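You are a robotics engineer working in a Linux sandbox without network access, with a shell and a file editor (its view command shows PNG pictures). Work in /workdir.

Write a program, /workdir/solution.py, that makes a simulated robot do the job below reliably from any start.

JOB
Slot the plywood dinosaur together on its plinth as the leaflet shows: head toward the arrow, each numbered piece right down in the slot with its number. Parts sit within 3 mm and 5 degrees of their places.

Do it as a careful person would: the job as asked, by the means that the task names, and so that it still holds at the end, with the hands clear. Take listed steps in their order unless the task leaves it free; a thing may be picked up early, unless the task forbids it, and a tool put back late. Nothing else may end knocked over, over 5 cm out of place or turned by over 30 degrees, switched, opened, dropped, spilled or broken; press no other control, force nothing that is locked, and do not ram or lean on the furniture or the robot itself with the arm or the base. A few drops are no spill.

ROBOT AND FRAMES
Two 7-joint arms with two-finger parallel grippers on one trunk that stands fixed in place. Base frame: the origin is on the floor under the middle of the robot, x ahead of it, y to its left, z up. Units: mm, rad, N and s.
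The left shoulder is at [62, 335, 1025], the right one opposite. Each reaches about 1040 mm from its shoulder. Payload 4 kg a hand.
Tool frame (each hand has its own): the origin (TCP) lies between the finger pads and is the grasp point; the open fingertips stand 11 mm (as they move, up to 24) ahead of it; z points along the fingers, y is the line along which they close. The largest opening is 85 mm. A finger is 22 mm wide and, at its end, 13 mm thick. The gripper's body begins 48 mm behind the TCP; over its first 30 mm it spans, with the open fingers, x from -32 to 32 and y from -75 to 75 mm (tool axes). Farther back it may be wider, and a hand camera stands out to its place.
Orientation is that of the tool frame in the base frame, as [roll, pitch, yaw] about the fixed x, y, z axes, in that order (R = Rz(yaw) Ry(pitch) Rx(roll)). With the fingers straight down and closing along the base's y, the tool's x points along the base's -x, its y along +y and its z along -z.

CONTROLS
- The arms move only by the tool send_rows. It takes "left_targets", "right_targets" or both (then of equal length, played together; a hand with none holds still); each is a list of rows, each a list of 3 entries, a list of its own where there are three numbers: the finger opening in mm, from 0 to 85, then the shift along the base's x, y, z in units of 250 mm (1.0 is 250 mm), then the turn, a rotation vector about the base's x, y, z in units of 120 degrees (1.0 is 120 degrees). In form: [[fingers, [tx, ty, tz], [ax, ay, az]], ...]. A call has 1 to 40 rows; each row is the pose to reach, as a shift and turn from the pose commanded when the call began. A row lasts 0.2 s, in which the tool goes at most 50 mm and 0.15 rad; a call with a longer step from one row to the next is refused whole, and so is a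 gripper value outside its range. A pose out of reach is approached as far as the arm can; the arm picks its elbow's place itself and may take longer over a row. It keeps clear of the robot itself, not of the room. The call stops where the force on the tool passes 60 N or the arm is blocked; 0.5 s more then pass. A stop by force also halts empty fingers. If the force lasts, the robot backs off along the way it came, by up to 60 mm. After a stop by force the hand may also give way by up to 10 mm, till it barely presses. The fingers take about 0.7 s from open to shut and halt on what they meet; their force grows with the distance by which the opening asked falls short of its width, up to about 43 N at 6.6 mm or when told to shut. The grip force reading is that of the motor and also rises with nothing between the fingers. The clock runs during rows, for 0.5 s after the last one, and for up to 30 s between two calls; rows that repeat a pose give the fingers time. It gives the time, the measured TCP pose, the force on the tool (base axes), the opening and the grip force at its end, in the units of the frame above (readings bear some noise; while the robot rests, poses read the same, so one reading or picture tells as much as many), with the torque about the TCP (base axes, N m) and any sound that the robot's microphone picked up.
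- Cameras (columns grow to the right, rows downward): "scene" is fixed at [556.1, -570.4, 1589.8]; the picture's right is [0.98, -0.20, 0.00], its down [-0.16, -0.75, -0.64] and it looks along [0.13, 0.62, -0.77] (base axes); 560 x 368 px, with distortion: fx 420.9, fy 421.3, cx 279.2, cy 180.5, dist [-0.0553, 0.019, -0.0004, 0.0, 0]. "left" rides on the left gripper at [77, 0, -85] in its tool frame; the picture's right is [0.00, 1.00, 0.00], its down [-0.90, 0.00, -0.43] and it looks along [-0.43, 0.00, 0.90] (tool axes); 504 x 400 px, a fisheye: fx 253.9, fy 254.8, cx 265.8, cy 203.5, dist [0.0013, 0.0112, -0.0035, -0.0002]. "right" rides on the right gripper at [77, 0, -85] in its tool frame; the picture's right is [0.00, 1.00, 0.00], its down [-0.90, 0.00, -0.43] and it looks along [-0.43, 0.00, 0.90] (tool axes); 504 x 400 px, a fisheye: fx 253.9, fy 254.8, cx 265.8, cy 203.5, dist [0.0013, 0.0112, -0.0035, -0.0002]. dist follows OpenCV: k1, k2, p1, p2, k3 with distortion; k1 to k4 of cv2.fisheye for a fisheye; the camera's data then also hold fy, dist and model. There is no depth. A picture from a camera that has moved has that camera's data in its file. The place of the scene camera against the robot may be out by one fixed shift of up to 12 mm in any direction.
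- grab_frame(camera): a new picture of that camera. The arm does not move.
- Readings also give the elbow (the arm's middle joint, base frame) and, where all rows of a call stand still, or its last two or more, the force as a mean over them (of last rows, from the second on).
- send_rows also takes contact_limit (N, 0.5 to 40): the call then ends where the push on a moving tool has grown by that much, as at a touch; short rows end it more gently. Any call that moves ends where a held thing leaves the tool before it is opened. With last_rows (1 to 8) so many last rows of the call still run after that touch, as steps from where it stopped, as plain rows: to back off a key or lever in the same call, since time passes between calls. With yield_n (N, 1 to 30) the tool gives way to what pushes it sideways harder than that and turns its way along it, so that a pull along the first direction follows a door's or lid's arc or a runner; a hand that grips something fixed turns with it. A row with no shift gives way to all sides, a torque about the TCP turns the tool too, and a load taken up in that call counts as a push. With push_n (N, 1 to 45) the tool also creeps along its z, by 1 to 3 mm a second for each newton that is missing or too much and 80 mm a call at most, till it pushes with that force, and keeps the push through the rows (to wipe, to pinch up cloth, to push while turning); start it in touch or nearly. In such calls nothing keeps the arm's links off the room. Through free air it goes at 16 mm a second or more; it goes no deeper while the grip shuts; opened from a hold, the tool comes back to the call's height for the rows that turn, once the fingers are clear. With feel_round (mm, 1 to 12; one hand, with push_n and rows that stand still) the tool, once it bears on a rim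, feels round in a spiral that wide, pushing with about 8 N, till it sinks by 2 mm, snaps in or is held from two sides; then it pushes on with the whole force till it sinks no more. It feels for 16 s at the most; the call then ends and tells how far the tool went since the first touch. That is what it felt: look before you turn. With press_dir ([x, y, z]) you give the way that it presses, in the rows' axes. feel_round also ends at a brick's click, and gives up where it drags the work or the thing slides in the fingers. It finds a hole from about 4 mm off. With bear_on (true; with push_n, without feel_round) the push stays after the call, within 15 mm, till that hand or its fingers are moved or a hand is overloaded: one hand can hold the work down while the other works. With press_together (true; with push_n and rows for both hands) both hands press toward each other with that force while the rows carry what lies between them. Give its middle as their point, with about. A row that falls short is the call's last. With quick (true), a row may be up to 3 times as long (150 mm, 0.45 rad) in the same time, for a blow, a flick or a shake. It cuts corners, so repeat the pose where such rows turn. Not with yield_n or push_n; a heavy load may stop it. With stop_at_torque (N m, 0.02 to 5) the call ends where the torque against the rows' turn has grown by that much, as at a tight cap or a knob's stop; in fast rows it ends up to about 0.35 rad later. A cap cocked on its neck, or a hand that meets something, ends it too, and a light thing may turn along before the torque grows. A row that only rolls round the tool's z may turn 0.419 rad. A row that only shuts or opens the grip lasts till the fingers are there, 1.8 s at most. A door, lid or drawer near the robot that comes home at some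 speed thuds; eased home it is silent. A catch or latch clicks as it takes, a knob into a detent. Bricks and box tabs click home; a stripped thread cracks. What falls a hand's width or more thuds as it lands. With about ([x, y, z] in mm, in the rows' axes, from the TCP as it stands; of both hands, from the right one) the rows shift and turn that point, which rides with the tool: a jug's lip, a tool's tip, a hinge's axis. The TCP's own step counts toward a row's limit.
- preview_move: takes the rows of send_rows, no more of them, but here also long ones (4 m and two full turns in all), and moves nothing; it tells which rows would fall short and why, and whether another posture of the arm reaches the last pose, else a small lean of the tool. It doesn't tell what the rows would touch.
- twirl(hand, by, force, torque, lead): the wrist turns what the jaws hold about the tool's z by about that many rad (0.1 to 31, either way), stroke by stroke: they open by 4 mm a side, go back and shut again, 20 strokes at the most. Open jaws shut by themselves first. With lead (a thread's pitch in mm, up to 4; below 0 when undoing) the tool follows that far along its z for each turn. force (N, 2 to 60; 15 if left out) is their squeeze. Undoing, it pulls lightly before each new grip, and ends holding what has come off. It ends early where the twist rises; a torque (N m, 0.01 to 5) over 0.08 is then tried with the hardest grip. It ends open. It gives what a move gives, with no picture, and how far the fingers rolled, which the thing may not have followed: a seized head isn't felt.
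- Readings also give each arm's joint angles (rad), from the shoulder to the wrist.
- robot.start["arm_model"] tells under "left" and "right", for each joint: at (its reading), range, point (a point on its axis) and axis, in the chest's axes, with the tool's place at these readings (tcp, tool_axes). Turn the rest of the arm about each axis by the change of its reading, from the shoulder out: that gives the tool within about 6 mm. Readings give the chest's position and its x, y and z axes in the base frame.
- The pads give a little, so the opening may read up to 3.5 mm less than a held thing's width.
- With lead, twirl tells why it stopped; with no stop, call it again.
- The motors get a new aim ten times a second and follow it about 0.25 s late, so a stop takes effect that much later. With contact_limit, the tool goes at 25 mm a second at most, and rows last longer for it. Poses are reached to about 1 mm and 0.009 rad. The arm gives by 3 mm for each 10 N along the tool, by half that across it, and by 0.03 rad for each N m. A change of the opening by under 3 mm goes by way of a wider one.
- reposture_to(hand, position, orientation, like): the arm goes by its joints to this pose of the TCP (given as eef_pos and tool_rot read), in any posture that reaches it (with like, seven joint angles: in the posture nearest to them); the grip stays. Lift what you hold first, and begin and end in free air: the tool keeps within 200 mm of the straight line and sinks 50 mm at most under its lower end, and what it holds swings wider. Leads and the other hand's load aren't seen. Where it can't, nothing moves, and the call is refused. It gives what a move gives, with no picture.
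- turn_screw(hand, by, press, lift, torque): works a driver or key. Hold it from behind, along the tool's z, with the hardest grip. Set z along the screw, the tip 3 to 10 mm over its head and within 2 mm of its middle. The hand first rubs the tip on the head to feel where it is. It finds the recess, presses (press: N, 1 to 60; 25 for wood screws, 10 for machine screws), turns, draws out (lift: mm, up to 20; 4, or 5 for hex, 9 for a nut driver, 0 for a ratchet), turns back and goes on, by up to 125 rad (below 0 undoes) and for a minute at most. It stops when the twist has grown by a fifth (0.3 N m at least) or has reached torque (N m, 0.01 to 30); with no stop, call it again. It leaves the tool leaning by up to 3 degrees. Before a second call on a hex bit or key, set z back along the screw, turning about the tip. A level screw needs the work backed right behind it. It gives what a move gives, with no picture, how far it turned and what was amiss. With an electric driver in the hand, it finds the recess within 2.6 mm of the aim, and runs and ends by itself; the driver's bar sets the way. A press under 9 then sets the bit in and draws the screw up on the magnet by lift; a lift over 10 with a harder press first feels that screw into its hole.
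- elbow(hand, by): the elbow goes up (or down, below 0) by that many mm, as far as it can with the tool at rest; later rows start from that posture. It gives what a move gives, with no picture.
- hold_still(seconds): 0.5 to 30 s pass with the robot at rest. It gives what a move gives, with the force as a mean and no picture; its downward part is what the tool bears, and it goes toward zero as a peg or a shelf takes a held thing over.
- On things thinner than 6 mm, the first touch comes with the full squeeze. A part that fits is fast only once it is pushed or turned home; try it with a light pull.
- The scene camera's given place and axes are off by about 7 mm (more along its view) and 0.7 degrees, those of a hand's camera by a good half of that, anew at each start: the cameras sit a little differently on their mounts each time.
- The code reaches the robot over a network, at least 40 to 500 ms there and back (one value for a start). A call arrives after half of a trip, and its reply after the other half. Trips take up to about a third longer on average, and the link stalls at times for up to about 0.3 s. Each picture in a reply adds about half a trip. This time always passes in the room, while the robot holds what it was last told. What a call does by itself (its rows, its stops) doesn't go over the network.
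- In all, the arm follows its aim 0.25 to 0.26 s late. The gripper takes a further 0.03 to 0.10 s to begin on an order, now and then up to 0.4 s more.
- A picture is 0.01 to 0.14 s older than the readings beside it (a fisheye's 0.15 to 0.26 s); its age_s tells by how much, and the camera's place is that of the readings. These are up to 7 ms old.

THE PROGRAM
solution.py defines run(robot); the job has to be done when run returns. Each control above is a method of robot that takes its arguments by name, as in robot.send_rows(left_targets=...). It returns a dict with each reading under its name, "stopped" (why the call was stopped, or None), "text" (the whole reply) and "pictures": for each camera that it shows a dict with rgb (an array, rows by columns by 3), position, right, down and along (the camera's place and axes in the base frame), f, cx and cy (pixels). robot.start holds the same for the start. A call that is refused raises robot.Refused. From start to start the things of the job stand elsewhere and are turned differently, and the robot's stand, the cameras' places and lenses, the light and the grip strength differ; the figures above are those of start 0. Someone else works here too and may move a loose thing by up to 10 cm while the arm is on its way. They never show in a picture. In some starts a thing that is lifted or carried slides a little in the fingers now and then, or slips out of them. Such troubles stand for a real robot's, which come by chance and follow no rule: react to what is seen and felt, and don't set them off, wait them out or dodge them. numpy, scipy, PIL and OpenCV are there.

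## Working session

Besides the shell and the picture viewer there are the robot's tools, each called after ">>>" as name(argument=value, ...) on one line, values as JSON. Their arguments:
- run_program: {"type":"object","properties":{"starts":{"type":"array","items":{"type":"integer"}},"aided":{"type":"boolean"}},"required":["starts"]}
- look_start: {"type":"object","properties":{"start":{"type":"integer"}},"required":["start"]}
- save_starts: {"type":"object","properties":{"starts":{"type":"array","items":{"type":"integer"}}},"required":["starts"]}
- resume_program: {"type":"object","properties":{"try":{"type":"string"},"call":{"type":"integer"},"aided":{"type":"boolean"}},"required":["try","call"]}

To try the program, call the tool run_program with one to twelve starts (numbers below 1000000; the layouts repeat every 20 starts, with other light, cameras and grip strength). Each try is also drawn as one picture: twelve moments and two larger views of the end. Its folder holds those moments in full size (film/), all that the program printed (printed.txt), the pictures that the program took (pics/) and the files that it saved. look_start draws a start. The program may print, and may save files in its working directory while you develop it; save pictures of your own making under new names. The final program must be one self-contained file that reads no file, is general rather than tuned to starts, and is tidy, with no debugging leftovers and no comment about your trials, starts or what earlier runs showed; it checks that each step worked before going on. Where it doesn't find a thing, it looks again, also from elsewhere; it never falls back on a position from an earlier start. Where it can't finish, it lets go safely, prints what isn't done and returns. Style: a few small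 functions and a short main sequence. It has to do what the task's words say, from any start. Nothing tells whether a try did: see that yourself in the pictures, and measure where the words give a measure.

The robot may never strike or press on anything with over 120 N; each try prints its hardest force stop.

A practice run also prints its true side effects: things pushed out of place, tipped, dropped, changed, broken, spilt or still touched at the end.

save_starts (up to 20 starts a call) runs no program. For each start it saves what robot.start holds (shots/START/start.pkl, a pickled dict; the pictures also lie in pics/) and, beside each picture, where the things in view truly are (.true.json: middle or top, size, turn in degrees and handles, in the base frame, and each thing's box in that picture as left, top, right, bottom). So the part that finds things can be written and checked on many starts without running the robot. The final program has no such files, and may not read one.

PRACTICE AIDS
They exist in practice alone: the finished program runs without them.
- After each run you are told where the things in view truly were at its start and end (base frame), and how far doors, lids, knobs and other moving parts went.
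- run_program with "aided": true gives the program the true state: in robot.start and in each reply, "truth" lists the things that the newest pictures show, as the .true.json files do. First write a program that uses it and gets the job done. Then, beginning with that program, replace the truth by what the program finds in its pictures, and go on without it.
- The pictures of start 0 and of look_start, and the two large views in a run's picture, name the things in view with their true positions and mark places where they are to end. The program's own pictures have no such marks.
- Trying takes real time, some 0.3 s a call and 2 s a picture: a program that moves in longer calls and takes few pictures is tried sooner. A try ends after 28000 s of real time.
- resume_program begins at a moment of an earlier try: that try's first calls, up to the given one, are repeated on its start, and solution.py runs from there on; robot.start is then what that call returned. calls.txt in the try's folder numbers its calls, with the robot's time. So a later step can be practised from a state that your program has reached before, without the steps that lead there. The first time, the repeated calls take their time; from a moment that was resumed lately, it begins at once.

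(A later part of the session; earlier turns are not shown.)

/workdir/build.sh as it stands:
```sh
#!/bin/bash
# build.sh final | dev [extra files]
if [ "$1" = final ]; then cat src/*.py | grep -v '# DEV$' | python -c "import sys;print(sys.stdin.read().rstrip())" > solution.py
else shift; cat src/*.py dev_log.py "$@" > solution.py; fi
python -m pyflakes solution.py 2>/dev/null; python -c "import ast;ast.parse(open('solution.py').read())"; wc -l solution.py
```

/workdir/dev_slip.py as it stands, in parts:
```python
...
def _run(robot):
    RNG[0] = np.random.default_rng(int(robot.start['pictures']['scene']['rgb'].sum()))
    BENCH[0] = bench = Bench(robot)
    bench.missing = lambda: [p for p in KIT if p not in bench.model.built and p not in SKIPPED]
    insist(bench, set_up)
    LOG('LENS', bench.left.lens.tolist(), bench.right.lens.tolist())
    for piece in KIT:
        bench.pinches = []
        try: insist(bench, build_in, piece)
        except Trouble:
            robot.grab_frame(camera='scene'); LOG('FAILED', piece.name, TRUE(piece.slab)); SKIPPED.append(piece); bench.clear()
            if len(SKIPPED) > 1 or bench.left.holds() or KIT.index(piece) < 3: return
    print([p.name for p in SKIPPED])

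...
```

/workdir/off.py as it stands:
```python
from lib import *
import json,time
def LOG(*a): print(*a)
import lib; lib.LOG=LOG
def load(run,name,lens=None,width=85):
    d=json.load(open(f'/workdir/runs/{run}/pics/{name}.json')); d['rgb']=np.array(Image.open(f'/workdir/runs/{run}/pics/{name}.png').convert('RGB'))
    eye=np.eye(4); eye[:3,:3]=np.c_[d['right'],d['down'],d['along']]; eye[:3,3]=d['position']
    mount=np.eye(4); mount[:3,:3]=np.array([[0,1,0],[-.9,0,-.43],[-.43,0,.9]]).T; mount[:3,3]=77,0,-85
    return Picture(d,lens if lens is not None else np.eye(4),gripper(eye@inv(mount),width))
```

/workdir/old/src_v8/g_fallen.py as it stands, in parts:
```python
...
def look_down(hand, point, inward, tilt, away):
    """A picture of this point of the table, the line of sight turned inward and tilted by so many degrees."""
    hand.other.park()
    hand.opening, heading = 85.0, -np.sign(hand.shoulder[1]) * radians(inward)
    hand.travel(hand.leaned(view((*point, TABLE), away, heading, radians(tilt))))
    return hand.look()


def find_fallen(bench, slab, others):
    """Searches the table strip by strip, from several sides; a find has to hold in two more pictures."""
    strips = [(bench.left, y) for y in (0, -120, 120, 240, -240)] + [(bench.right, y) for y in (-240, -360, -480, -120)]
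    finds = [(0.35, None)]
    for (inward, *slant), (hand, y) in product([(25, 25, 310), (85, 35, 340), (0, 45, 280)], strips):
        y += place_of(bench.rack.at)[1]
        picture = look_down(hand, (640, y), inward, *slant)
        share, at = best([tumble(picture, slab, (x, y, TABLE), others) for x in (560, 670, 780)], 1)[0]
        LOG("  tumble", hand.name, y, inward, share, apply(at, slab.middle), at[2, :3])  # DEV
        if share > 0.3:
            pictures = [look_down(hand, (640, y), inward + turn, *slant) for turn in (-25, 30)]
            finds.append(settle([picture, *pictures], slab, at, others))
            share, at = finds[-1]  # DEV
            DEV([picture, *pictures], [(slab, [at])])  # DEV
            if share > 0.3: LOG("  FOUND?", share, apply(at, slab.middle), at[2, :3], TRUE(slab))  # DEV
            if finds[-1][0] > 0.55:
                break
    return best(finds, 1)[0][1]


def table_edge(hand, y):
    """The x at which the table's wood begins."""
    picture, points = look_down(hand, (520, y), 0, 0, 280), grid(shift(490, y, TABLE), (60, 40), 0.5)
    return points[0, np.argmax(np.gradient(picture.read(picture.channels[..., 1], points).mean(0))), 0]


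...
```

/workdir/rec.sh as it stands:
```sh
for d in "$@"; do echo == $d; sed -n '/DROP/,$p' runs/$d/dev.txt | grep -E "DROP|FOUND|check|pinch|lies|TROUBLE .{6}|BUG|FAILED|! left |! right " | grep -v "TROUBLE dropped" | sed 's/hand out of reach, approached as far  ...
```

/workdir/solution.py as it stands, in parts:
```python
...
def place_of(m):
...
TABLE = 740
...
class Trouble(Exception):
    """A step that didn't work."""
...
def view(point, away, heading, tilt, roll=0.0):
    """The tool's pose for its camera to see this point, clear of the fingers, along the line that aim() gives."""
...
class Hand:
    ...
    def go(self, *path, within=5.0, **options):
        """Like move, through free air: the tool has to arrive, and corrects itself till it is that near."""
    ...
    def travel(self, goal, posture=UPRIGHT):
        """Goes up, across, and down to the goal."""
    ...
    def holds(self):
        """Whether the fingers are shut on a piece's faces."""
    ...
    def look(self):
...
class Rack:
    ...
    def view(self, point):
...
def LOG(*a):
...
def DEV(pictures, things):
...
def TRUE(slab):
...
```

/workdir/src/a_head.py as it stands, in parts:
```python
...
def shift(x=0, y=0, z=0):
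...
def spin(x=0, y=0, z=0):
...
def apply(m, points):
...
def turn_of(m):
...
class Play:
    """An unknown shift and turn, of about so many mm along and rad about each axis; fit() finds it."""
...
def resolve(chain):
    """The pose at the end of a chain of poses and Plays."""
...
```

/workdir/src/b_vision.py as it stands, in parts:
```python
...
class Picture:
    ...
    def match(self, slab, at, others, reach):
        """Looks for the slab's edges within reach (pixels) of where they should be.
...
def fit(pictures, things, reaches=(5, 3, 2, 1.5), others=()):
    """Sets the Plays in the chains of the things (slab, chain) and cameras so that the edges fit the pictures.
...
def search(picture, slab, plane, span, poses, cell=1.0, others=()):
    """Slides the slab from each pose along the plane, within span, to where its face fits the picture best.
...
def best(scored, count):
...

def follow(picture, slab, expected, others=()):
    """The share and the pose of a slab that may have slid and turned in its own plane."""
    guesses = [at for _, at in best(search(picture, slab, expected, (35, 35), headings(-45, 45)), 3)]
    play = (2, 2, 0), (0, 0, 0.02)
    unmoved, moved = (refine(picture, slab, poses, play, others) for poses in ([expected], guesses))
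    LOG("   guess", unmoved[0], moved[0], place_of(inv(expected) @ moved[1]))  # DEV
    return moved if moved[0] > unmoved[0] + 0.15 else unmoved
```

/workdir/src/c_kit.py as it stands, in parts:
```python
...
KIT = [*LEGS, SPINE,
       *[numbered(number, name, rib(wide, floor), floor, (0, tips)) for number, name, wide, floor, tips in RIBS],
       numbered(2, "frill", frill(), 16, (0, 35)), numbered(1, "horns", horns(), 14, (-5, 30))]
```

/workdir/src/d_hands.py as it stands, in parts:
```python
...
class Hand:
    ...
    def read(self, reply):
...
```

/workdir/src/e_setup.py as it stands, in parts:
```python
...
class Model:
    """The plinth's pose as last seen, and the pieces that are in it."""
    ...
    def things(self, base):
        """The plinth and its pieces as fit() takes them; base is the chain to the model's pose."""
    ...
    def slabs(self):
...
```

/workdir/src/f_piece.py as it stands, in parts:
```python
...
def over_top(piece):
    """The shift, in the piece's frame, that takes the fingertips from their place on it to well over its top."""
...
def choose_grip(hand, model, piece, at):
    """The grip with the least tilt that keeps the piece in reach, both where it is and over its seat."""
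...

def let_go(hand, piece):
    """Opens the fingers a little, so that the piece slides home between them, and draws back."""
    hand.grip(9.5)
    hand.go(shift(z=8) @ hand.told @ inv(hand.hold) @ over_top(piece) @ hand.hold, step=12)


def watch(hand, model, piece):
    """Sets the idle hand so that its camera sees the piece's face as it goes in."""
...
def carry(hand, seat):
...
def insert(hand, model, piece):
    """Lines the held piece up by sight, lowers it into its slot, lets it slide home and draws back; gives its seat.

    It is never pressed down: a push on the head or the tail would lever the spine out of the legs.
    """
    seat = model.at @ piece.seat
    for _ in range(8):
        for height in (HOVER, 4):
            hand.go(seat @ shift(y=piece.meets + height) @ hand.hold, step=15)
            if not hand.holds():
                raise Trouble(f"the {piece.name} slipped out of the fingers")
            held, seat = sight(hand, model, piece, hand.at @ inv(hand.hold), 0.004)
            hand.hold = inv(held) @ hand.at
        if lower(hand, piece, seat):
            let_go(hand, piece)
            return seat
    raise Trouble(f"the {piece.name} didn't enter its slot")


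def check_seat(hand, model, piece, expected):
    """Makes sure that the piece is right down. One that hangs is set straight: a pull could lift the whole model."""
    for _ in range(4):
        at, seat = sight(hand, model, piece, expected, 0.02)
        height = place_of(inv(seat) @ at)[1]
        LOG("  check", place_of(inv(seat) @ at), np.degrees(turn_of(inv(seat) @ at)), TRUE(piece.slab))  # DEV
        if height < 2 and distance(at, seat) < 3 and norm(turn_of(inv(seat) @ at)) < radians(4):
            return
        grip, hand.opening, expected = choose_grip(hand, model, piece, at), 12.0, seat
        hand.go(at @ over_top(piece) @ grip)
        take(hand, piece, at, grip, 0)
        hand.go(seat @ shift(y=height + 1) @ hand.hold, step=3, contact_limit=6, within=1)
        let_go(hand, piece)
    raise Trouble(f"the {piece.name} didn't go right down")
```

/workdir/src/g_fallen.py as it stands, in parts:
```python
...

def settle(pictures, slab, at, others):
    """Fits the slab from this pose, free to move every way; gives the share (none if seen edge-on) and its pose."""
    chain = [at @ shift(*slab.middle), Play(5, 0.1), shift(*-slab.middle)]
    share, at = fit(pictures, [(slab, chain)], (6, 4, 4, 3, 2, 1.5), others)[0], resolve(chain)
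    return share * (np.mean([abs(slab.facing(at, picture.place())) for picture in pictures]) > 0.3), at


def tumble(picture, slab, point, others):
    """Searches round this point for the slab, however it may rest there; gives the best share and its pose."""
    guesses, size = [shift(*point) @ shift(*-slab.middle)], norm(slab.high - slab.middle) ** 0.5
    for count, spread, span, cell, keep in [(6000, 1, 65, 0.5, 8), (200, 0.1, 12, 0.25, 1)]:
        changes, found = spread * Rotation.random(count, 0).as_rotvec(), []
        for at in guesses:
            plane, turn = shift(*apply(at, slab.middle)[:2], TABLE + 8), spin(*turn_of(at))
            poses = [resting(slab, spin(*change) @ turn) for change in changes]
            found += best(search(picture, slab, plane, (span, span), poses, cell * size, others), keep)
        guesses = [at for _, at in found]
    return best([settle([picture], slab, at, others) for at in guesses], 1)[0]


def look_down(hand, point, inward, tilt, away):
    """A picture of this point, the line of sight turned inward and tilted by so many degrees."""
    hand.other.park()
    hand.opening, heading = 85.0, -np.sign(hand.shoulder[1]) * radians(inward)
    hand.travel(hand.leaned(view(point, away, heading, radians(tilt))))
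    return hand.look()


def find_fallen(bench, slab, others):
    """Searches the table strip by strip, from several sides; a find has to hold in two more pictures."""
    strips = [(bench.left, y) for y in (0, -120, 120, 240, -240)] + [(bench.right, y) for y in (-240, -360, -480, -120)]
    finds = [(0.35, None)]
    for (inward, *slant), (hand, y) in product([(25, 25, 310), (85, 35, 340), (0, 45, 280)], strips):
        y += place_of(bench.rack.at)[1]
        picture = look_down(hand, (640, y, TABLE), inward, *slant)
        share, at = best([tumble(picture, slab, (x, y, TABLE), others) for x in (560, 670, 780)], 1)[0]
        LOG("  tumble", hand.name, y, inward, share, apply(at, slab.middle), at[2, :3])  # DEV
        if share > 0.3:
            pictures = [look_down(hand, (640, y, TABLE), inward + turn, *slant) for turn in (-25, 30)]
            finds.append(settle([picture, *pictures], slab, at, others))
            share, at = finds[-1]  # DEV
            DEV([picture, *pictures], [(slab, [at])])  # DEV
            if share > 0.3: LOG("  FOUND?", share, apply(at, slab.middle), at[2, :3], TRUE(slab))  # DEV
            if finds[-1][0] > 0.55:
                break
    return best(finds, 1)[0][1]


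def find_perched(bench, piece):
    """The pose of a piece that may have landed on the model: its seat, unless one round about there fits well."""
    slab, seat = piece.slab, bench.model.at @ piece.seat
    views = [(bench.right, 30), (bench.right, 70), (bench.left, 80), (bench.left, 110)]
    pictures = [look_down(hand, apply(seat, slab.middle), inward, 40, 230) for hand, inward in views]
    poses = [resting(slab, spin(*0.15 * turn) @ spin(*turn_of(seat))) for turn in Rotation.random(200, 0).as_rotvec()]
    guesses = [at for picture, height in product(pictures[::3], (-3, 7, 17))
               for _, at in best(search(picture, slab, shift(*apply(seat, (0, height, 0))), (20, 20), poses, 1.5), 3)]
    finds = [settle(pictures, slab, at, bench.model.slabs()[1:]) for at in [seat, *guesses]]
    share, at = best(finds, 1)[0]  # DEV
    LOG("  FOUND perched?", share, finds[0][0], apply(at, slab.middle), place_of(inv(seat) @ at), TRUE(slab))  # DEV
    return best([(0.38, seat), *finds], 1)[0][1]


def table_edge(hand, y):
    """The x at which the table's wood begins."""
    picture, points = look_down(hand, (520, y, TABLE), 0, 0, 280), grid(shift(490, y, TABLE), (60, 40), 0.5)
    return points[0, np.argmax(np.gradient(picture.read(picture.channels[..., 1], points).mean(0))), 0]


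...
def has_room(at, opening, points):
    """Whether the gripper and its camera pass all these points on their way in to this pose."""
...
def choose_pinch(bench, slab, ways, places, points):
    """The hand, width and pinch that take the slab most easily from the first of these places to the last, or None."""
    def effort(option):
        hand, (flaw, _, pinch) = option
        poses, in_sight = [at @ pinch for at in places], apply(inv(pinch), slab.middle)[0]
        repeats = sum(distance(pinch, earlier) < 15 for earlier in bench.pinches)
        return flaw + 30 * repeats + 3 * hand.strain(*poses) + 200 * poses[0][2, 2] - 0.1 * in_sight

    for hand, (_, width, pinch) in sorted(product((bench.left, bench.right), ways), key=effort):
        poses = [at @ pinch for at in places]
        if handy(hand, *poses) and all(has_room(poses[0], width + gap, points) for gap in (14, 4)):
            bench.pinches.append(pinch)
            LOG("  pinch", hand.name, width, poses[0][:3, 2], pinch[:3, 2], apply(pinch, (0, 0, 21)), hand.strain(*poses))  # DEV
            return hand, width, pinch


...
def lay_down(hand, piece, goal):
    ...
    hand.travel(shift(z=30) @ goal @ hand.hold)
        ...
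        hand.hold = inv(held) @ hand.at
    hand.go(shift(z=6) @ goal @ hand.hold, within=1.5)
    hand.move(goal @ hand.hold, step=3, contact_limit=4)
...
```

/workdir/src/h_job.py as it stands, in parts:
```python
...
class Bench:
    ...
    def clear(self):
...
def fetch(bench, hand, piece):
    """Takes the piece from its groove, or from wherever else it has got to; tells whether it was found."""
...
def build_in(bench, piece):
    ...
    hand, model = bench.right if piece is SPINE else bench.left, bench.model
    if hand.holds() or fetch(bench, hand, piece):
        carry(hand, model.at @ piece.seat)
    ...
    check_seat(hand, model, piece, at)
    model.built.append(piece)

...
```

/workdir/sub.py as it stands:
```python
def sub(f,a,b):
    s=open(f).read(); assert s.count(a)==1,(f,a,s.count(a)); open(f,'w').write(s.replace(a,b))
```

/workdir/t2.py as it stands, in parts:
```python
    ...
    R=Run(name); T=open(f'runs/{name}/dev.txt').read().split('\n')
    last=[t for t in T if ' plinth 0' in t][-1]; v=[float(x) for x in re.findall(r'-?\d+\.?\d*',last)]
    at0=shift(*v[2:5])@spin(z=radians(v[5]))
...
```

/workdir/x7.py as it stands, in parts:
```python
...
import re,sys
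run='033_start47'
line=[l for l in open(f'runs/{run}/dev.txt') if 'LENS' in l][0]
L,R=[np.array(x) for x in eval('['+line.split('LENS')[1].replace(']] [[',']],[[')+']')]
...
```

>>> run_program(starts=[48,49,50], aided=true)

```text
start 48: the program ran to its end; ended at 3417 s after 1541 calls; force stops 1, the hardest at 67 N; side effects: none; picture: runs/034_start48/film.png
truly, at the start (base frame, mm): model plinth middle [689.0, -60.0, 749.0], turned 65.0 degrees; fore leg piece middle [755.0, 229.0, 790.0], turned -90.0 degrees; hind leg piece middle [755.0, 117.0, 790.0], turned -90.0 degrees; dinosaur spine middle [643.0, 225.0, 772.0], turned -90.0 degrees; horn piece middle [699.0, 196.0, 779.0], turned -90.0 degrees; neck frill middle [755.0, 343.0, 780.0], turned -90.0 degrees; shoulder rib middle [587.0, 109.0, 776.0], turned -90.0 degrees; chest rib middle [699.0, 347.0, 781.0], turned -90.0 degrees; belly rib middle [699.0, 111.0, 785.0], turned -90.0 degrees; flank rib middle [587.0, 347.0, 778.0], turned -90.0 degrees; loin rib middle [587.0, 255.0, 773.0], turned -90.0 degrees; large tail bone middle [699.0, 257.0, 769.0], turned -90.0 degrees; small tail bone middle [587.0, 183.0, 767.0], turned -90.0 degrees; planet gear middle [596.0, -380.0, 747.0], turned -90.0 degrees; planet gear middle [681.0, -385.0, 747.0], turned -83.0 degrees; green plug middle [562.0, 516.0, 746.0], turned 180.0 degrees
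truly, at the end (base frame, mm): model plinth middle [623.0, -57.0, 749.0], turned -135.0 degrees; fore leg piece middle [667.0, -12.0, 789.0], turned -45.0 degrees; hind leg piece middle [579.0, -102.0, 789.0], turned 135.0 degrees; dinosaur spine middle [622.0, -58.0, 824.0], turned -135.0 degrees; horn piece middle [699.0, 20.0, 846.0], turned -45.0 degrees; neck frill middle [684.0, 5.0, 842.0], turned -45.0 degrees; shoulder rib middle [652.0, -27.0, 830.0], turned -45.0 degrees; chest rib middle [638.0, -42.0, 828.0], turned -45.0 degrees; belly rib middle [623.0, -57.0, 826.0], turned -45.0 degrees; flank rib middle [608.0, -72.0, 831.0], turned -45.0 degrees; loin rib middle [593.0, -87.0, 833.0], turned -45.0 degrees; large tail bone middle [562.0, -119.0, 826.0], turned -45.0 degrees; small tail bone middle [546.0, -135.0, 821.0], turned -45.0 degrees; plywood dinosaur leaflet middle [968.0, -59.0, 873.0], turned -101.0 degrees; planet gear middle [596.0, -380.0, 747.0], turned -90.0 degrees
[]

start 49: the program ran to its end; ended at 2842 s after 1413 calls; force stops 0; side effects: tri tail1 on the floor; picture: runs/034_start49/film.png
truly, at the start (base frame, mm): model plinth middle [618.0, -131.0, 749.0], turned 105.0 degrees; fore leg piece middle [755.0, 229.0, 790.0], turned -90.0 degrees; hind leg piece middle [755.0, 117.0, 790.0], turned -90.0 degrees; dinosaur spine middle [643.0, 225.0, 772.0], turned -90.0 degrees; horn piece middle [699.0, 196.0, 779.0], turned -90.0 degrees; neck frill middle [755.0, 343.0, 780.0], turned -90.0 degrees; shoulder rib middle [587.0, 109.0, 776.0], turned -90.0 degrees; chest rib middle [699.0, 347.0, 781.0], turned -90.0 degrees; belly rib middle [699.0, 111.0, 785.0], turned -90.0 degrees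; flank rib middle [587.0, 347.0, 778.0], turned -90.0 degrees; loin rib middle [587.0, 255.0, 773.0], turned -90.0 degrees; large tail bone middle [699.0, 257.0, 769.0], turned -90.0 degrees; small tail bone middle [587.0, 183.0, 767.0], turned -90.0 degrees; green plug middle [562.0, 516.0, 746.0], turned 180.0 degrees; blue plug middle [605.0, 538.0, 746.0], turned 180.0 degrees; yellow plug middle [691.0, 506.0, 746.0], turned 180.0 degrees
truly, at the end (base frame, mm): model plinth middle [628.0, -59.0, 749.0], turned -135.0 degrees; fore leg piece middle [673.0, -14.0, 789.0], turned -45.0 degrees; hind leg piece middle [583.0, -103.0, 789.0], turned -45.0 degrees; dinosaur spine middle [627.0, -59.0, 824.0], turned -135.0 degrees; horn piece middle [699.0, 196.0, 779.0], turned -90.0 degrees; neck frill middle [755.0, 343.0, 780.0], turned -90.0 degrees; shoulder rib middle [658.0, -29.0, 830.0], turned -47.0 degrees; chest rib middle [643.0, -44.0, 828.0], turned -46.0 degrees; belly rib middle [628.0, -59.0, 826.0], turned -45.0 degrees; flank rib middle [613.0, -74.0, 831.0], turned -45.0 degrees; loin rib middle [598.0, -88.0, 833.0], turned -45.0 degrees; small tail bone middle [549.0, -137.0, 828.0], turned -45.0 degrees; planet gear middle [596.0, -380.0, 747.0], turned -90.0 degrees; green plug middle [562.0, 516.0, 746.0], turned 180.0 degrees; ring gear middle [611.0, -500.0, 747.0], turned -90.0 degrees; blue plug middle [605.0, 538.0, 746.0], turned 180.0 degrees

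start 50: the program ran to its end; ended at 1712 s after 833 calls; force stops 0; side effects: none; picture: runs/034_start50/film.png
truly, at the start (base frame, mm): model plinth middle [680.0, -228.0, 749.0], turned -33.0 degrees; fore leg piece middle [755.0, 129.0, 790.0], turned -90.0 degrees; hind leg piece middle [755.0, 17.0, 790.0], turned -90.0 degrees; dinosaur spine middle [643.0, 125.0, 772.0], turned -90.0 degrees; horn piece middle [699.0, 96.0, 779.0], turned -90.0 degrees; neck frill middle [755.0, 243.0, 780.0], turned -90.0 degrees; shoulder rib middle [587.0, 9.0, 776.0], turned -90.0 degrees; chest rib middle [699.0, 247.0, 781.0], turned -90.0 degrees; belly rib middle [699.0, 11.0, 785.0], turned -90.0 degrees; flank rib middle [587.0, 247.0, 778.0], turned -90.0 degrees; loin rib middle [587.0, 155.0, 773.0], turned -90.0 degrees; large tail bone middle [699.0, 157.0, 769.0], turned -90.0 degrees; small tail bone middle [587.0, 83.0, 767.0], turned -90.0 degrees; planet gear middle [596.0, -480.0, 747.0], turned -90.0 degrees; green plug middle [562.0, 416.0, 746.0], turned 180.0 degrees; planet gear middle [681.0, -485.0, 747.0], turned -83.0 degrees
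truly, at the end (base frame, mm): model plinth middle [622.0, -158.0, 749.0], turned -130.0 degrees; fore leg piece middle [662.0, -110.0, 789.0], turned -40.0 degrees; hind leg piece middle [581.0, -206.0, 789.0], turned -40.0 degrees; dinosaur spine middle [621.0, -159.0, 824.0], turned -130.0 degrees; horn piece middle [699.0, 96.0, 779.0], turned -90.0 degrees; neck frill middle [755.0, 243.0, 780.0], turned -90.0 degrees; shoulder rib middle [649.0, -126.0, 830.0], turned -40.0 degrees; chest rib middle [635.0, -142.0, 828.0], turned -40.0 degrees; belly rib middle [621.0, -158.0, 826.0], turned -40.0 degrees; flank rib middle [604.0, -179.0, 843.0], turned -40.0 degrees; loin rib middle [595.0, -190.0, 841.0], turned -40.0 degrees; large tail bone middle [699.0, 157.0, 769.0], turned -90.0 degrees; small tail bone middle [587.0, 83.0, 767.0], turned -90.0 degrees; green plug middle [562.0, 416.0, 746.0], turned 180.0 degrees; blue plug middle [605.0, 438.0, 746.0], turned 180.0 degrees; planet gear middle [596.0, -480.0, 747.0], turned -90.0 degrees
```

```bash
cd /workdir && ./rec.sh 034_start48 034_start49 034_start50 | cut -c1-140; grep -B4 -A2 "STOP" runs/034_start48/dev.txt | awk '$1>100' | cut -c1-190
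```

```text
== 034_start48
180 DROP fore legs 2.73 [660.2  -4.2 883. ] False
248   FOUND? 0.54 [637.87 -43.4  760.12] [-0.  0.  1.] ('true', [637.0, -44.0, 761.0], 90)
296   FOUND? 0.53 [637.77 -42.72 761.11] [0.01 0.   1.  ] ('true', [637.0, -44.0, 761.0], 90)
310   FOUND? 0.44 [635.74 -41.9  758.09] [0.03 0.05 1.  ] ('true', [637.0, -44.0, 761.0], 90)
382   FOUND? 0.59 [638.09 -43.28 760.8 ] [-0.01  0.01  1.  ] ('true', [637.0, -44.0, 761.0], 90)
386   pinch left 62.0 [ 0.   -0.01 -1.  ] [0. 0. 1.] [ 0.   51.6   5.48] 0
392   pinched 62.1 [ 0.27  0.17 -0.62] [0.1, 0.4, -0.7]
397   in pinch 0.76 [ 0.12  2.76 -0.  ] [-0.   -0.   -0.49]
405   lies [515.67 180.   743.  ] ('true', [516.0, 180.0, 743.0], 90)
431   check [0.03 0.36 0.73] [-0.62  0.05  0.72] ('true', [667.0, -12.0, 789.0], 0)
445 DROP hind legs 2.76 [571.6 -95.  879.4] False
513   FOUND? 0.53 [610.27 -69.08 762.79] [ 0.02 -0.   -1.  ] ('true', [610.0, -70.0, 761.0], 90)
527   FOUND? 0.38 [610.27 -69.56 761.86] [ 0.01 -0.   -1.  ] ('true', [610.0, -70.0, 761.0], 90)
539   FOUND? 0.42 [608.64 -70.   762.37] [-0.02  0.   -1.  ] ('true', [610.0, -70.0, 761.0], 90)
577   FOUND? 0.5 [611.28 -71.33 759.05] [0.01 0.01 1.  ] ('true', [610.0, -70.0, 761.0], 90)
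591   FOUND? 0.4 [610.04 -69.84 760.28] [-0.02  0.01  1.  ] ('true', [610.0, -70.0, 761.0], 90)
603   FOUND? 0.56 [608.43 -68.91 759.82] [-0.01  0.    1.  ] ('true', [610.0, -70.0, 761.0], 90)
609   pinch left 12.13 [-0.    0.01 -1.  ] [0. 0. 1.] [28.85 -3.79 -0.3 ] 0
616   pinched 12.0 [-0.17  0.06 -1.18] [0.1, -0.2, -0.4]
621   in pinch 0.59 [ 0.41  7.41 -0.  ] [ 0.   -0.   -4.44]
630   pinch tip [742.84  34.82 755.  ] [742.6  34.3 792.5] [ 0.   -0.34 -0.94] 12.6
632 TROUBLE 'the left hand was stopped on its way')
682   FOUND? 0.7 [717.37  52.62 766.77] [ 0.62 -0.02  0.79] ('true', [716.0, 51.0, 767.0], 91)
686   pinch left 41.03 [ 0.06  0.16 -0.99] [ 0.48 -0.02  0.88] [10.53 66.47  1.39] 0
692   pinched 42.9 [0.12 1.27 0.09] [1.2, 0.8, -0.2]
697   in pinch 0.44 [ 3.07 -1.62 -0.  ] [ 0.   -0.   -0.06]
705   lies [518.71 180.   743.  ] ('true', [518.0, 180.0, 743.0], 90)
732   check [-0.66  0.43 -0.88] [0.24 0.07 0.4 ] ('true', [578.0, -102.0, 789.0], 0)
768   check [-0.03  0.39  0.31] [-0.48 -0.01 -0.15] ('true', [622.0, -58.0, 824.0], 0)
785 DROP shoulder rib (3) 2.81 [645.9 -19.7 913.8] False
845   FOUND perched? 0.54 0.54 [651.73 -27.13 838.49] [ 0.19 10.55 12.44] ('true', [651.0, -28.0, 838.0], 21)
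855   check [-0.59 10.4  11.74] [-20.56   0.89  -1.24] ('true', [651.0, -28.0, 838.0], 21)
864   check [-0.09  0.07 -0.11] [-0.01 -0.09 -0.23] ('true', [652.0, -27.0, 830.0], 0)
893   check [-0.12  0.12  0.18] [-0.11  0.09 -0.22] ('true', [637.0, -42.0, 828.0], 0)
939   FOUND? 0.84 [693.5  122.54 783.91] [0.   0.98 0.18] ('true', [693.0, 121.0, 784.0], 11)
951 DROP belly rib (5) 2.91 [616.2 -51.4 913.1] False
1008   FOUND perched? 0.33 0.33 [622.96 -55.67 827.17] [ 0.16  0.67 -0.01] ('true', [623.0, -57.0, 826.0], 0)
1018   check [-0.33 -0.06 -0.05] [-0.08 -0.09 -0.05] ('true', [623.0, -57.0, 826.0], 0)
1032 DROP flank rib (6) 2.73 [603.6 -64.6 922.6] False
1092   FOUND perched? 0.35 0.35 [607.84 -71.08 832.36] [0.31 0.96 0.64] ('true', [608.0, -72.0, 831.0], 0)
1102   check [-0.49  0.18  0.1 ] [-0.06  0.12 -0.3 ] ('true', [608.0, -72.0, 831.0], 0)
1116 DROP loin rib (7) 2.88 [587.3 -81.6 909. ] False
1176   FOUND perched? 0.21 0.21 [595.52 -84.11 836.29] [ 1.02  3.21 -5.74] ('true', [593.0, -87.0, 840.0], 11)
1186   check [ 0.28  2.   -4.26] [1.4  0.21 2.53] ('true', [593.0, -87.0, 840.0], 11)
1188 TROUBLE 'the left hand was stopped on its way')
1247   FOUND perched? 0.34 0.34 [593.26 -86.34 834.16] [-0.02  0.81  0.84] ('true', [593.0, -87.0, 833.0], 0)
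1257   check [-0.42  0.01  0.21] [-0.2   0.15 -0.11] ('true', [593.0, -87.0, 833.0], 0)
1271 DROP large tail bone (8) 2.71 [ 555.4 -112.5  909.8] False
1331   FOUND perched? 0.44 0.44 [ 561.96 -118.42  826.47] [-0.29  0.55  0.59] ('true', [562.0, -119.0, 826.0], 0)
1341   check [-0.05 -0.12 -0.45] [-0.1  -1.34  0.07] ('true', [562.0, -119.0, 826.0], 0)
1371   check [-0.28  0.29  0.05] [-0.11  0.01 -0.55] ('true', [546.0, -135.0, 821.0], 0)
1385 DROP frill (2) 2.76 [677.5   9.2 919.3] False
1446   FOUND perched? 0.52 0.52 [684.16   6.12 841.81] [ 1.21 -0.03  0.53] ('true', [684.0, 5.0, 842.0], 0)
1456   check [-0.21  0.34  0.07] [ 0.18 -0.1  -0.36] ('true', [684.0, 5.0, 842.0], 0)
1470 DROP horns (1) 2.97 [690.7  32.4 904.1] False
1530   FOUND perched? 0.62 0.61 [699.68  21.11 846.68] [2.13 0.68 1.2 ] ('true', [699.0, 20.0, 846.0], 0)
1540   check [ 0.57  0.04 -0.15] [-0.08  0.37  0.57] ('true', [699.0, 20.0, 846.0], 0)
== 034_start49
279 DROP shoulder rib (3) 2.74 [657.4 -23.4 918.3] False
339   FOUND perched? 0.5 0.5 [662.2  -30.84 830.56] [-0.42  0.71  1.06] ('true', [662.0, -30.0, 830.0], 0)
349   check [-0.13  0.33 -0.56] [ 0.57 -1.13 -0.45] ('true', [662.0, -30.0, 830.0], 0)
364 DROP chest rib (4) 2.76 [642.6 -39.7 923.4] False
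424   FOUND perched? 0.19 0.13 [648.05 -47.33 840.17] [ 4.66 12.48 -0.39] ('true', [643.0, -48.0, 841.0], 6)
434   check [-0.35 13.86  7.56] [-4.66 -0.72 -0.44] ('true', [643.0, -48.0, 841.0], 6)
443   check [ 5.78 11.7  -6.54] [ 3.36  0.57 15.57] ('true', [650.0, -42.0, 840.0], 6)
460 TROUBLE "the model or the chest rib (4) isn't where it should be")
521   FOUND perched? 0.52 0.24 [646.63 -41.31 839.67] [ -0.08  13.36 -13.99] ('true', [646.0, -41.0, 840.0], 17)
531   check [  0.05  14.04 -15.  ] [17.53 -0.94 -0.31] ('true', [646.0, -41.0, 840.0], 17)
542   check [-0.2   0.28 -0.22] [ 0.36  0.05 -0.26] ('true', [643.0, -44.0, 828.0], 0)
557 DROP belly rib (5) 2.91 [621.9 -54.5 913.7] False
620   FOUND perched? 0.38 0.38 [627.91 -59.4  827.07] [-0.08  0.58  1.36] ('true', [628.0, -59.0, 826.0], 0)
630   check [-0.07  0.33 -0.03] [ 0.26 -0.1  -0.26] ('true', [628.0, -59.0, 826.0], 0)
661   check [-0.53  0.48 -0.39] [ 0.59  0.03 -0.65] ('true', [613.0, -74.0, 831.0], 0)
675 DROP loin rib (7) 2.89 [591.2 -81.4 911.5] False
731   FOUND? 0.73 [562.92  30.83 744.56] [ 0.04 -0.    1.  ] ('true', [562.0, 31.0, 743.0], 90)
735   pinch left 51.59 [-0.19 -0.16 -0.97] [-0.01  0.25  0.97] [-0.06  6.35  3.15] 0
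741   pinched 51.9 [-1.02  2.08 -2.23] [0.1, 0.0, 3.9]
746   in pinch 0.75 [2.82 1.44 0.  ] [ 0.   -0.    2.81]
756   lies [509.01 180.   743.  ] ('true', [508.0, 180.0, 743.0], 90)
789   check [-0.1   0.11  0.18] [-0.2   0.11 -0.11] ('true', [598.0, -88.0, 833.0], 0)
803 DROP large tail bone (8) 2.99 [ 558.9 -114.   894.8] False
1012   FOUND perched? 0.15 0.11 [ 548.98 -133.02  825.4 ] [-0.62  0.56 29.21] None
1023 TROUBLE "the model or the large tail bone (8) isn't where it should be")
1232   FOUND perched? 0.15 0.12 [ 572.06 -111.68  849.82] [  3.61  25.44 -15.83] ('true', [249.0, -82.0, 15.0], 108)
1242 TROUBLE "the model or the large tail bone (8) isn't where it should be")
1243 FAILED large tail bone (8) ('true', [249.0, -82.0, 15.0], 108)
1266 DROP small tail bone (9) 2.99 [ 544.8 -129.1  888.9] False
1327   FOUND perched? 0.21 0.2 [ 541.6  -143.87  830.05] [ 0.62  9.1  11.5 ] ('true', [549.0, -137.0, 828.0], 45)
1337 TROUBLE "the model or the small tail bone (9) isn't where it should be")
1394   FOUND perched? 0.21 0.19 [ 541.48 -144.01  829.38] [ 1.13  8.46 11.42] ('true', [549.0, -137.0, 828.0], 45)
1404 TROUBLE "the model or the small tail bone (9) isn't where it should be")
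1405 FAILED small tail bone (9) ('true', [549.0, -137.0, 828.0], 45)
== 034_start50
529 DROP flank rib (6) 2.68 [ 600.8 -168.5  923.4] False
589   FOUND perched? 0.23 0.18 [ 621.21 -156.49  833.25] [ -2.72   1.93 -23.95] ('true', [601.0, -182.0, 843.0], 8)
599 TROUBLE "the model or the flank rib (6) isn't where it should be")
656   FOUND perched? 0.26 0.19 [ 618.42 -154.54  832.36] [ -9.35   1.34 -22.23] ('true', [601.0, -182.0, 843.0], 8)
666 TROUBLE "the model or the flank rib (6) isn't where it should be")
667 FAILED flank rib (6) ('true', [601.0, -182.0, 843.0], 8)
688 DROP loin rib (7) 2.92 [ 588.9 -183.9  908.9] False
748   FOUND perched? 0.17 0.14 [ 602.3  -176.58  852.28] [ -4.59  19.27 -19.19] ('true', [595.0, -190.0, 841.0], 23)
758 TROUBLE "the model or the loin rib (7) isn't where it should be")
815   FOUND perched? 0.21 0.13 [ 601.52 -177.16  849.24] [ -6.44  16.6  -20.06] ('true', [595.0, -190.0, 841.0], 23)
825 TROUBLE "the model or the loin rib (7) isn't where it should be")
826 FAILED loin rib (7) ('true', [595.0, -190.0, 841.0], 23)
107 plinth 0.6 [630.72 -89.32 758.  ] -145.32
109   still there 0.56 [631.   -89.39 749.  ]
118 plinth 0.6 [ 642.53 -104.57  758.  ] -134.52
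120   still there 0.66 [ 642.25 -106.3   749.  ]
122    STOP stopped in row 6 (right hand): the force on the tool changed by as much as was asked; the commanded pose now l
129 plinth 0.62 [622.5  -55.98 758.  ] -134.24
146 calibrate 0.7 [623.21 -57.   757.75] [ 2.98  1.8   2.28  0.74  7.34 -5.32]
609   pinch left 12.13 [-0.    0.01 -1.  ] [0. 0. 1.] [28.85 -3.79 -0.3 ] 0
616   pinched 12.0 [-0.17  0.06 -1.18] [0.1, -0.2, -0.4]
621    guess 0.08 0.59 [ 0.41  7.41 -0.  ]
621   in pinch 0.59 [ 0.41  7.41 -0.  ] [ 0.   -0.   -4.44]
626    STOP stopped in row 2 (left hand): the force on the tool passed its limit at 67 N (the readings are from after the 
630    STOP stopped in row 12 (left hand): the force on the tool changed by as much as was asked; the commanded pose now l
630   pinch tip [742.84  34.82 755.  ] [742.6  34.3 792.5] [ 0.   -0.34 -0.94] 12.6
632 TROUBLE 'the left hand was stopped on its way')
686   pinch left 41.03 [ 0.06  0.16 -0.99] [ 0.48 -0.02  0.88] [10.53 66.47  1.39] 0
692   pinched 42.9 [0.12 1.27 0.09] [1.2, 0.8, -0.2]
697    guess 0.44 0.45 [ 3.16 -1.59  0.  ]
697   in pinch 0.44 [ 3.07 -1.62 -0.  ] [ 0.   -0.   -0.06]
699    STOP stopped in row 3 (left hand): the force on the tool changed by as much as was asked; the commanded pose now li
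699   laid 42.9 [-3.14  0.27 -3.86] [-0.5, 0.2, 0.2]
705   lies [518.71 180.   743.  ] ('true', [518.0, 180.0, 743.0], 90)
1176   FOUND perched? 0.21 0.21 [595.52 -84.11 836.29] [ 1.02  3.21 -5.74] ('true', [593.0, -87.0, 840.0], 11)
1186    guess 0.28 0.11 [ 25.21 -33.05  -0.  ]
1186   sight [0.53 0.37 0.49 0.63 0.27 0.3  0.55 0.4 ] 0.32 off [ 0.39  2.16 -1.09] [1.37 0.06 2.57] model [3.03 0.34 0.11]
1186   check [ 0.28  2.   -4.26] [1.4  0.21 2.53] ('true', [593.0, -87.0, 840.0], 11)
1188    STOP stopped in row 4 (left hand): the force on the tool changed by as much as was asked; the commanded pose now li
1188 TROUBLE 'the left hand was stopped on its way')
1191    REFUSED reposture_to it found no way there; nothing moved
```

```bash
cd /workdir && cat > x8.py <<'E'
from off import *
import re,sys,glob,os
from multiprocessing import Pool
def cases(run):
    s,LG=pickle.load(open(f'runs/{run}/log.pkl','rb'))
    files=sorted([os.path.basename(f)[:-4] for f in glob.glob(f'runs/{run}/pics/*.png') if not os.path.basename(f).startswith('000')],key=lambda f:int(f.split('_')[0]))
    idx=[i for i,(n,kw,o) in enumerate(LG) if n=='grab_frame']
    assert len(idx)==len(files),(len(idx),len(files))
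    lines=open(f'runs/{run}/dev.txt').read().split('\n')
    L,R=[np.array(x) for x in eval('['+[l for l in lines if 'LENS' in l][0].split('LENS')[1].replace(']] [[',']],[[')+']')]
    built=[];cur=None;out=[];skipped=[]
    for l in lines:
        m=re.match(r' *(\d+) (.*)',l)
        if not m: continue
        n,t=int(m[1]),m[2]
        p=[p for p in KIT if p.name==t]
        if p: cur=p[0]
        if t.startswith('FAILED'): skipped.append(cur)
        if t.startswith('plinth'):
            v=[float(x) for x in re.findall(r'-?\d+\.?\d*',t)]; at=shift(*v[1:4])@spin(z=radians(v[4]))
        if 'perched' in t:
            k=[j for j,i in enumerate(idx) if i>=n and 'scene' not in files[j]][:2]
            truth=t.split("('true',")[-1] if 'true' in t else None
            out.append((run,n,KIT.index(cur),[i for i in range(KIT.index(cur)) if KIT[i] not in skipped],at,files[k[0]],files[k[1]],L,R,truth))
    return out
def test(c):
    run,n,k,built,mat,f0,f1,L,R,truth=c
    own,side=load(run,f0,L,9.5),load(run,f1,R,26)
    side.hands=side.hands+own.hands
    m=Model(); m.at=mat; m.built=[KIT[i] for i in built]; piece=KIT[k]; slab=piece.slab
    base=[m.at, Play((4, 4, 0.5), (0.001, 0.001, 0.02))]
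    if MODEL:
        own.eye.append(Play(0.6, 0.001)); side.eye.append(Play(1.5, 0.003))
        fit([own,side],m.things(base),(8,5,3,2,1.5)); m.at=resolve(base)
        own.eye=[resolve(own.eye)]; side.eye=[resolve(side.eye)]
    seat=m.at@piece.seat; t=time.time()
    finds=FIND(own,side,slab,seat,m)
    (share,at),=best(finds,1)
    return f"{run[-2:]} {n} {piece.name[:8]} {share:.2f} seat {finds[0][0]:.2f} {apply(at,slab.middle)} lean {np.degrees(np.arcsin(abs(at[2,2]))):.0f} {truth} {time.time()-t:.0f}s"
def FIND(own,side,slab,seat,m):
    poses = [spin(*turn_of(seat)) @ spin(x=lean) @ spin(z=roll) @ shift(*-slab.middle) for lean in radians(np.arange(-45,46,15)) for roll in radians(np.arange(-20,21,5))]
    guesses = [at for height in (0,7,14,21) for _, at in best(search(side, slab, shift(*apply(seat, slab.middle+(0, height, 0))), (25, 25), poses, 1), 4)]
    return [settle([own,side], slab, at, m.slabs()[1:]) for at in [seat, *guesses]]
MODEL=int(sys.argv[1])
if len(sys.argv)>2: exec(open(sys.argv[2]).read())
C=sum([cases(r) for r in ('033_start45','033_start46','033_start47','034_start48','034_start49','034_start50')],[])
C=[c for c in C if not (c[0][:3]=='033' and c[1] in (216,1507,1089,1626))and c[1] not in (1232,1394,656,815)]
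with Pool(4) as p: print('\n'.join(p.map(test,C)))
E
nproc; OMP_NUM_THREADS=1 timeout 550 python x8.py 0
```

```text
2
45 372 chest ri 0.31 seat 0.31 [ 632.07 -130.49  832.55] lean 5  [634.0, -139.0, 828.0], 0) 9s
45 698 loin rib 0.31 seat 0.18 [ 619.51 -212.09  826.42] lean 13  [595.0, -189.0, 833.0], 0) 10s
45 1010 small ta 0.35 seat 0.23 [ 563.55 -245.8   820.29] lean 16  [555.0, -242.0, 821.0], 0) 9s
45 1258 frill (2 0.18 seat 0.00 [696.15 -60.97 867.24] lean 53  [675.0, -87.0, 842.0], 0) 11s
46 466 belly ri 0.20 seat 0.20 [ 620.39 -149.18  833.19] lean 3  [624.0, -165.0, 826.0], 0) 10s
46 852 frill (2 0.23 seat 0.00 [ 666.92 -129.45  863.98] lean 44  [680.0, -99.0, 842.0], 0) 11s
47 264 shoulder 0.24 seat 0.00 [644.87 -61.13 836.56] lean 18  [650.0, -79.0, 830.0], 0) 8s
47 532 chest ri 0.43 seat 0.43 [ 637.54 -101.72  829.22] lean 1  [637.0, -96.0, 828.0], 0) 10s
47 829 flank ri 0.26 seat 0.20 [ 607.25 -118.    824.93] lean 3  [592.0, -136.0, 838.0], 82) 9s
47 1373 loin rib 0.26 seat 0.09 [ 569.85 -123.6   839.95] lean 38  [597.0, -150.0, 872.0], 36) 7s
48 845 shoulder 0.76 seat 0.76 [650.54 -27.55 839.22] lean 20  [651.0, -28.0, 838.0], 21) 8s
48 1008 belly ri 0.70 seat 0.70 [621.52 -56.68 828.01] lean 0  [623.0, -57.0, 826.0], 0) 8s
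48 1092 flank ri 0.54 seat 0.54 [606.91 -71.25 832.56] lean 0  [608.0, -72.0, 831.0], 0) 9s
48 1176 loin rib 0.35 seat 0.35 [594.69 -83.06 836.88] lean 5  [593.0, -87.0, 840.0], 11) 7s
48 1247 loin rib 0.62 seat 0.62 [592.33 -86.87 834.74] lean 0  [593.0, -87.0, 833.0], 0) 8s
48 1331 large ta 0.52 seat 0.52 [ 561.   -119.25  827.7 ] lean 0  [562.0, -119.0, 826.0], 0) 6s
48 1446 frill (2 0.75 seat 0.75 [683.22   5.38 842.96] lean 0  [684.0, 5.0, 842.0], 0) 8s
48 1530 horns (1 0.70 seat 0.70 [698.78  21.31 846.24] lean 0  [699.0, 20.0, 846.0], 0) 7s
49 339 shoulder 0.77 seat 0.76 [662.2  -30.66 830.05] lean 0  [662.0, -30.0, 830.0], 0) 5s
49 424 chest ri 0.73 seat 0.73 [643.39 -48.81 841.59] lean 5  [643.0, -48.0, 841.0], 6) 7s
49 521 chest ri 0.73 seat 0.72 [646.54 -40.43 839.34] lean 17  [646.0, -41.0, 840.0], 17) 6s
49 620 belly ri 0.73 seat 0.72 [627.74 -59.36 826.81] lean 0  [628.0, -59.0, 826.0], 0) 6s
49 1012 large ta 0.26 seat 0.12 [560.37 -98.51 835.11] lean 37 None 5s
49 1327 small ta 0.21 seat 0.18 [ 553.59 -130.13  840.81] lean 17  [549.0, -137.0, 828.0], 45) 5s
50 589 flank ri 0.52 seat 0.20 [ 600.87 -182.43  843.74] lean 8  [601.0, -182.0, 843.0], 8) 3s
50 748 loin rib 0.41 seat 0.18 [ 605.67 -181.08  848.63] lean 10  [595.0, -190.0, 841.0], 23) 2s
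```

```bash
cd /workdir && sed -i "s/('033_start45','033_start46','033_start47','034/('034/" x8.py && cat > /tmp/f1.py <<'E'
def FIND(own,side,slab,seat,m):
    poses = [spin(*turn_of(seat)) @ spin(x=lean) @ spin(z=roll) @ shift(*-slab.middle) for lean in radians(np.arange(-50,51,10)) for roll in radians(np.arange(-20,21,5))]
    guesses = [at for height in range(0,25,4) for _, at in best(search(side, slab, shift(*apply(seat, slab.middle+(0, height, 0))), (25, 25), poses, 1), 4)]
    return [settle([own,side], slab, at, m.slabs()[1:]) for at in [seat, *guesses]]
E
cat > /tmp/f2.py <<'E'
def FIND(own,side,slab,seat,m):
    guesses = [seat@shift(0,h,z)@shift(*slab.middle)@spin(x=l)@shift(*-slab.middle) for h in (4,12) for z in (-12,-6,0,6,12) for l in (-0.7,-0.35,0,0.35,0.7)]
    return [settle([own,side], slab, at, m.slabs()[1:]) for at in [seat, *guesses]]
E
OMP_NUM_THREADS=1 timeout 280 python x8.py 0 /tmp/f1.py; echo;  OMP_NUM_THREADS=1 timeout 280 python x8.py 0 /tmp/f2.py
```

```text
48 845 shoulder 0.76 seat 0.76 [650.54 -27.55 839.22] lean 20  [651.0, -28.0, 838.0], 21) 12s
48 1008 belly ri 0.70 seat 0.70 [621.54 -56.7  827.99] lean 0  [623.0, -57.0, 826.0], 0) 17s
48 1092 flank ri 0.54 seat 0.54 [606.91 -71.25 832.56] lean 0  [608.0, -72.0, 831.0], 0) 14s
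48 1176 loin rib 0.36 seat 0.35 [603.64 -60.64 830.42] lean 23  [593.0, -87.0, 840.0], 11) 12s
48 1247 loin rib 0.62 seat 0.62 [592.33 -86.87 834.74] lean 0  [593.0, -87.0, 833.0], 0) 13s
48 1331 large ta 0.52 seat 0.52 [ 560.99 -119.24  827.67] lean 0  [562.0, -119.0, 826.0], 0) 12s
48 1446 frill (2 0.75 seat 0.75 [683.22   5.38 842.96] lean 0  [684.0, 5.0, 842.0], 0) 16s
48 1530 horns (1 0.70 seat 0.70 [698.78  21.31 846.24] lean 0  [699.0, 20.0, 846.0], 0) 19s
49 339 shoulder 0.77 seat 0.76 [662.2  -30.66 830.05] lean 0  [662.0, -30.0, 830.0], 0) 11s
49 424 chest ri 0.73 seat 0.73 [643.4 -48.8 841.6] lean 5  [643.0, -48.0, 841.0], 6) 14s
49 521 chest ri 0.73 seat 0.72 [646.54 -40.43 839.35] lean 17  [646.0, -41.0, 840.0], 17) 14s
49 620 belly ri 0.72 seat 0.72 [627.75 -59.36 826.81] lean 0  [628.0, -59.0, 826.0], 0) 16s
49 1012 large ta 0.37 seat 0.12 [ 586.77 -109.8   850.56] lean 6 None 12s
49 1327 small ta 0.22 seat 0.18 [ 546.59 -128.37  840.22] lean 7  [549.0, -137.0, 828.0], 45) 11s
50 589 flank ri 0.52 seat 0.20 [ 600.85 -182.46  843.73] lean 8  [601.0, -182.0, 843.0], 8) 9s
50 748 loin rib 0.41 seat 0.18 [ 605.75 -180.99  848.67] lean 10  [595.0, -190.0, 841.0], 23) 6s

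48 845 shoulder 0.77 seat 0.76 [650.52 -27.56 839.15] lean 20  [651.0, -28.0, 838.0], 21) 15s
48 1008 belly ri 0.70 seat 0.70 [621.52 -56.67 828.03] lean 0  [623.0, -57.0, 826.0], 0) 19s
48 1092 flank ri 0.55 seat 0.54 [606.93 -71.26 832.49] lean 0  [608.0, -72.0, 831.0], 0) 17s
48 1176 loin rib 0.37 seat 0.35 [594.8  -82.84 837.21] lean 6  [593.0, -87.0, 840.0], 11) 19s
48 1247 loin rib 0.62 seat 0.62 [592.33 -86.87 834.74] lean 0  [593.0, -87.0, 833.0], 0) 19s
48 1331 large ta 0.52 seat 0.52 [ 561.   -119.24  827.75] lean 1  [562.0, -119.0, 826.0], 0) 20s
48 1446 frill (2 0.76 seat 0.75 [683.17   5.29 842.98] lean 0  [684.0, 5.0, 842.0], 0) 23s
48 1530 horns (1 0.71 seat 0.70 [698.77  21.16 846.55] lean 0  [699.0, 20.0, 846.0], 0) 25s
49 339 shoulder 0.76 seat 0.76 [662.14 -30.7  830.01] lean 0  [662.0, -30.0, 830.0], 0) 17s
49 424 chest ri 0.74 seat 0.73 [643.38 -48.81 841.57] lean 5  [643.0, -48.0, 841.0], 6) 18s
49 521 chest ri 0.73 seat 0.72 [646.54 -40.42 839.31] lean 17  [646.0, -41.0, 840.0], 17) 16s
49 620 belly ri 0.72 seat 0.72 [627.74 -59.36 826.81] lean 0  [628.0, -59.0, 826.0], 0) 17s
49 1012 large ta 0.23 seat 0.12 [ 556.18 -121.94  831.8 ] lean 3 None 14s
49 1327 small ta 0.66 seat 0.18 [ 548.36 -137.95  827.41] lean 44  [549.0, -137.0, 828.0], 45) 13s
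50 589 flank ri 0.55 seat 0.20 [ 600.79 -182.56  843.54] lean 8  [601.0, -182.0, 843.0], 8) 11s
50 748 loin rib 0.35 seat 0.18 [ 599.78 -179.09  848.6 ] lean 5  [595.0, -190.0, 841.0], 23) 10s
```

```bash
cd /workdir && python - <<'E'
from sub import sub
f='src/f_piece.py'; g='src/g_fallen.py'; h='src/h_job.py'; v='src/b_vision.py'
s=open(g).read()
a=s.index('def find_perched('); b=s.index('def table_edge(')
s=s[:a]+s[b:]
a=s.index('def settle('); b=s.index('def tumble(')
settle=s[a:b]; s=s[:a]+s[b:]
open(g,'w').write(s)
sub(v,'def follow(',settle+'def follow(')
sub(g,'"""A picture of this point, the line','"""A picture of this point of the table, the line')
sub(g,'view(point, away','view((*point, TABLE), away')
sub(g,'look_down(hand, (640, y, TABLE), inward, *','look_down(hand, (640, y), inward, *')
sub(g,'look_down(hand, (640, y, TABLE), inward + turn','look_down(hand, (640, y), inward + turn')
sub(g,'look_down(hand, (520, y, TABLE), 0','look_down(hand, (520, y), 0')
sub(g,'all(has_room(poses[0], width + gap, points) for gap in (14, 4))','all(has_room(at, width + gap, points) for at in poses for gap in (14, 4))')
sub(g,'hand.go(shift(z=6) @ goal @ hand.hold, within=1.5)','hand.go(shift(z=6) @ goal @ hand.hold, step=8, contact_limit=6, within=1.5)')
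sub(f,'def check_seat(','''def find_perched(hand, model, piece):
    """The pose of a piece that may hang on the model: its seat, unless one round about there fits well."""
    pictures, seat, middle = [hand.look(), hand.other.look()], model.at @ piece.seat, shift(*piece.slab.middle)
    guesses = [seat @ shift(0, up, along) @ middle @ spin(x=lean) @ inv(middle)
               for up, along, lean in product((4, 12), range(-12, 13, 6), (-0.7, -0.35, 0, 0.35, 0.7))]
    finds = [settle(pictures, piece.slab, at, model.slabs()[1:]) for at in guesses]
    share, at = best(finds, 1)[0]  # DEV
    LOG("  FOUND perched?", share, apply(at, piece.slab.middle), place_of(inv(seat) @ at), TRUE(piece.slab))  # DEV
    return best([(0.42, seat), *finds], 1)[0][1]


def check_seat(''')
sub(f,'''        grip, hand.opening, expected = choose_grip(hand, model, piece, at), 12.0, seat''','''        grip, hand.opening = choose_grip(hand, model, piece, at), 12.0''')
sub(f,'''        let_go(hand, piece)
    raise Trouble(f"the {piece.name} didn't go right''','''        let_go(hand, piece)
        expected = find_perched(hand, model, piece)
    raise Trouble(f"the {piece.name} didn't go right''')
s=open(h).read()
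a=s.index('    if hand.holds() or fetch'); b=s.index('    model.built.append(piece)')
s=s[:a]+'''    seat = model.at @ piece.seat
    if hand.holds() or fetch(bench, hand, piece):
        carry(hand, seat)
        watch(hand.other, model, piece)
        check_seat(hand, model, piece, insert(hand, model, piece))
    else:
        bench.clear()
        hand.opening = 9.5
        hand.travel(seat @ shift(y=15) @ over_top(piece) @ choose_grip(hand, model, piece, seat))
        watch(hand.other, model, piece)
        check_seat(hand, model, piece, find_perched(hand, model, piece))
'''+s[b:]
open(h,'w').write(s)
E
./build.sh final; awk 'length>120' solution.py; cp solution.py old/final_v9.py; rm -rf old/src_v9; cp -r src old/src_v9
```

```text
1190 solution.py
```

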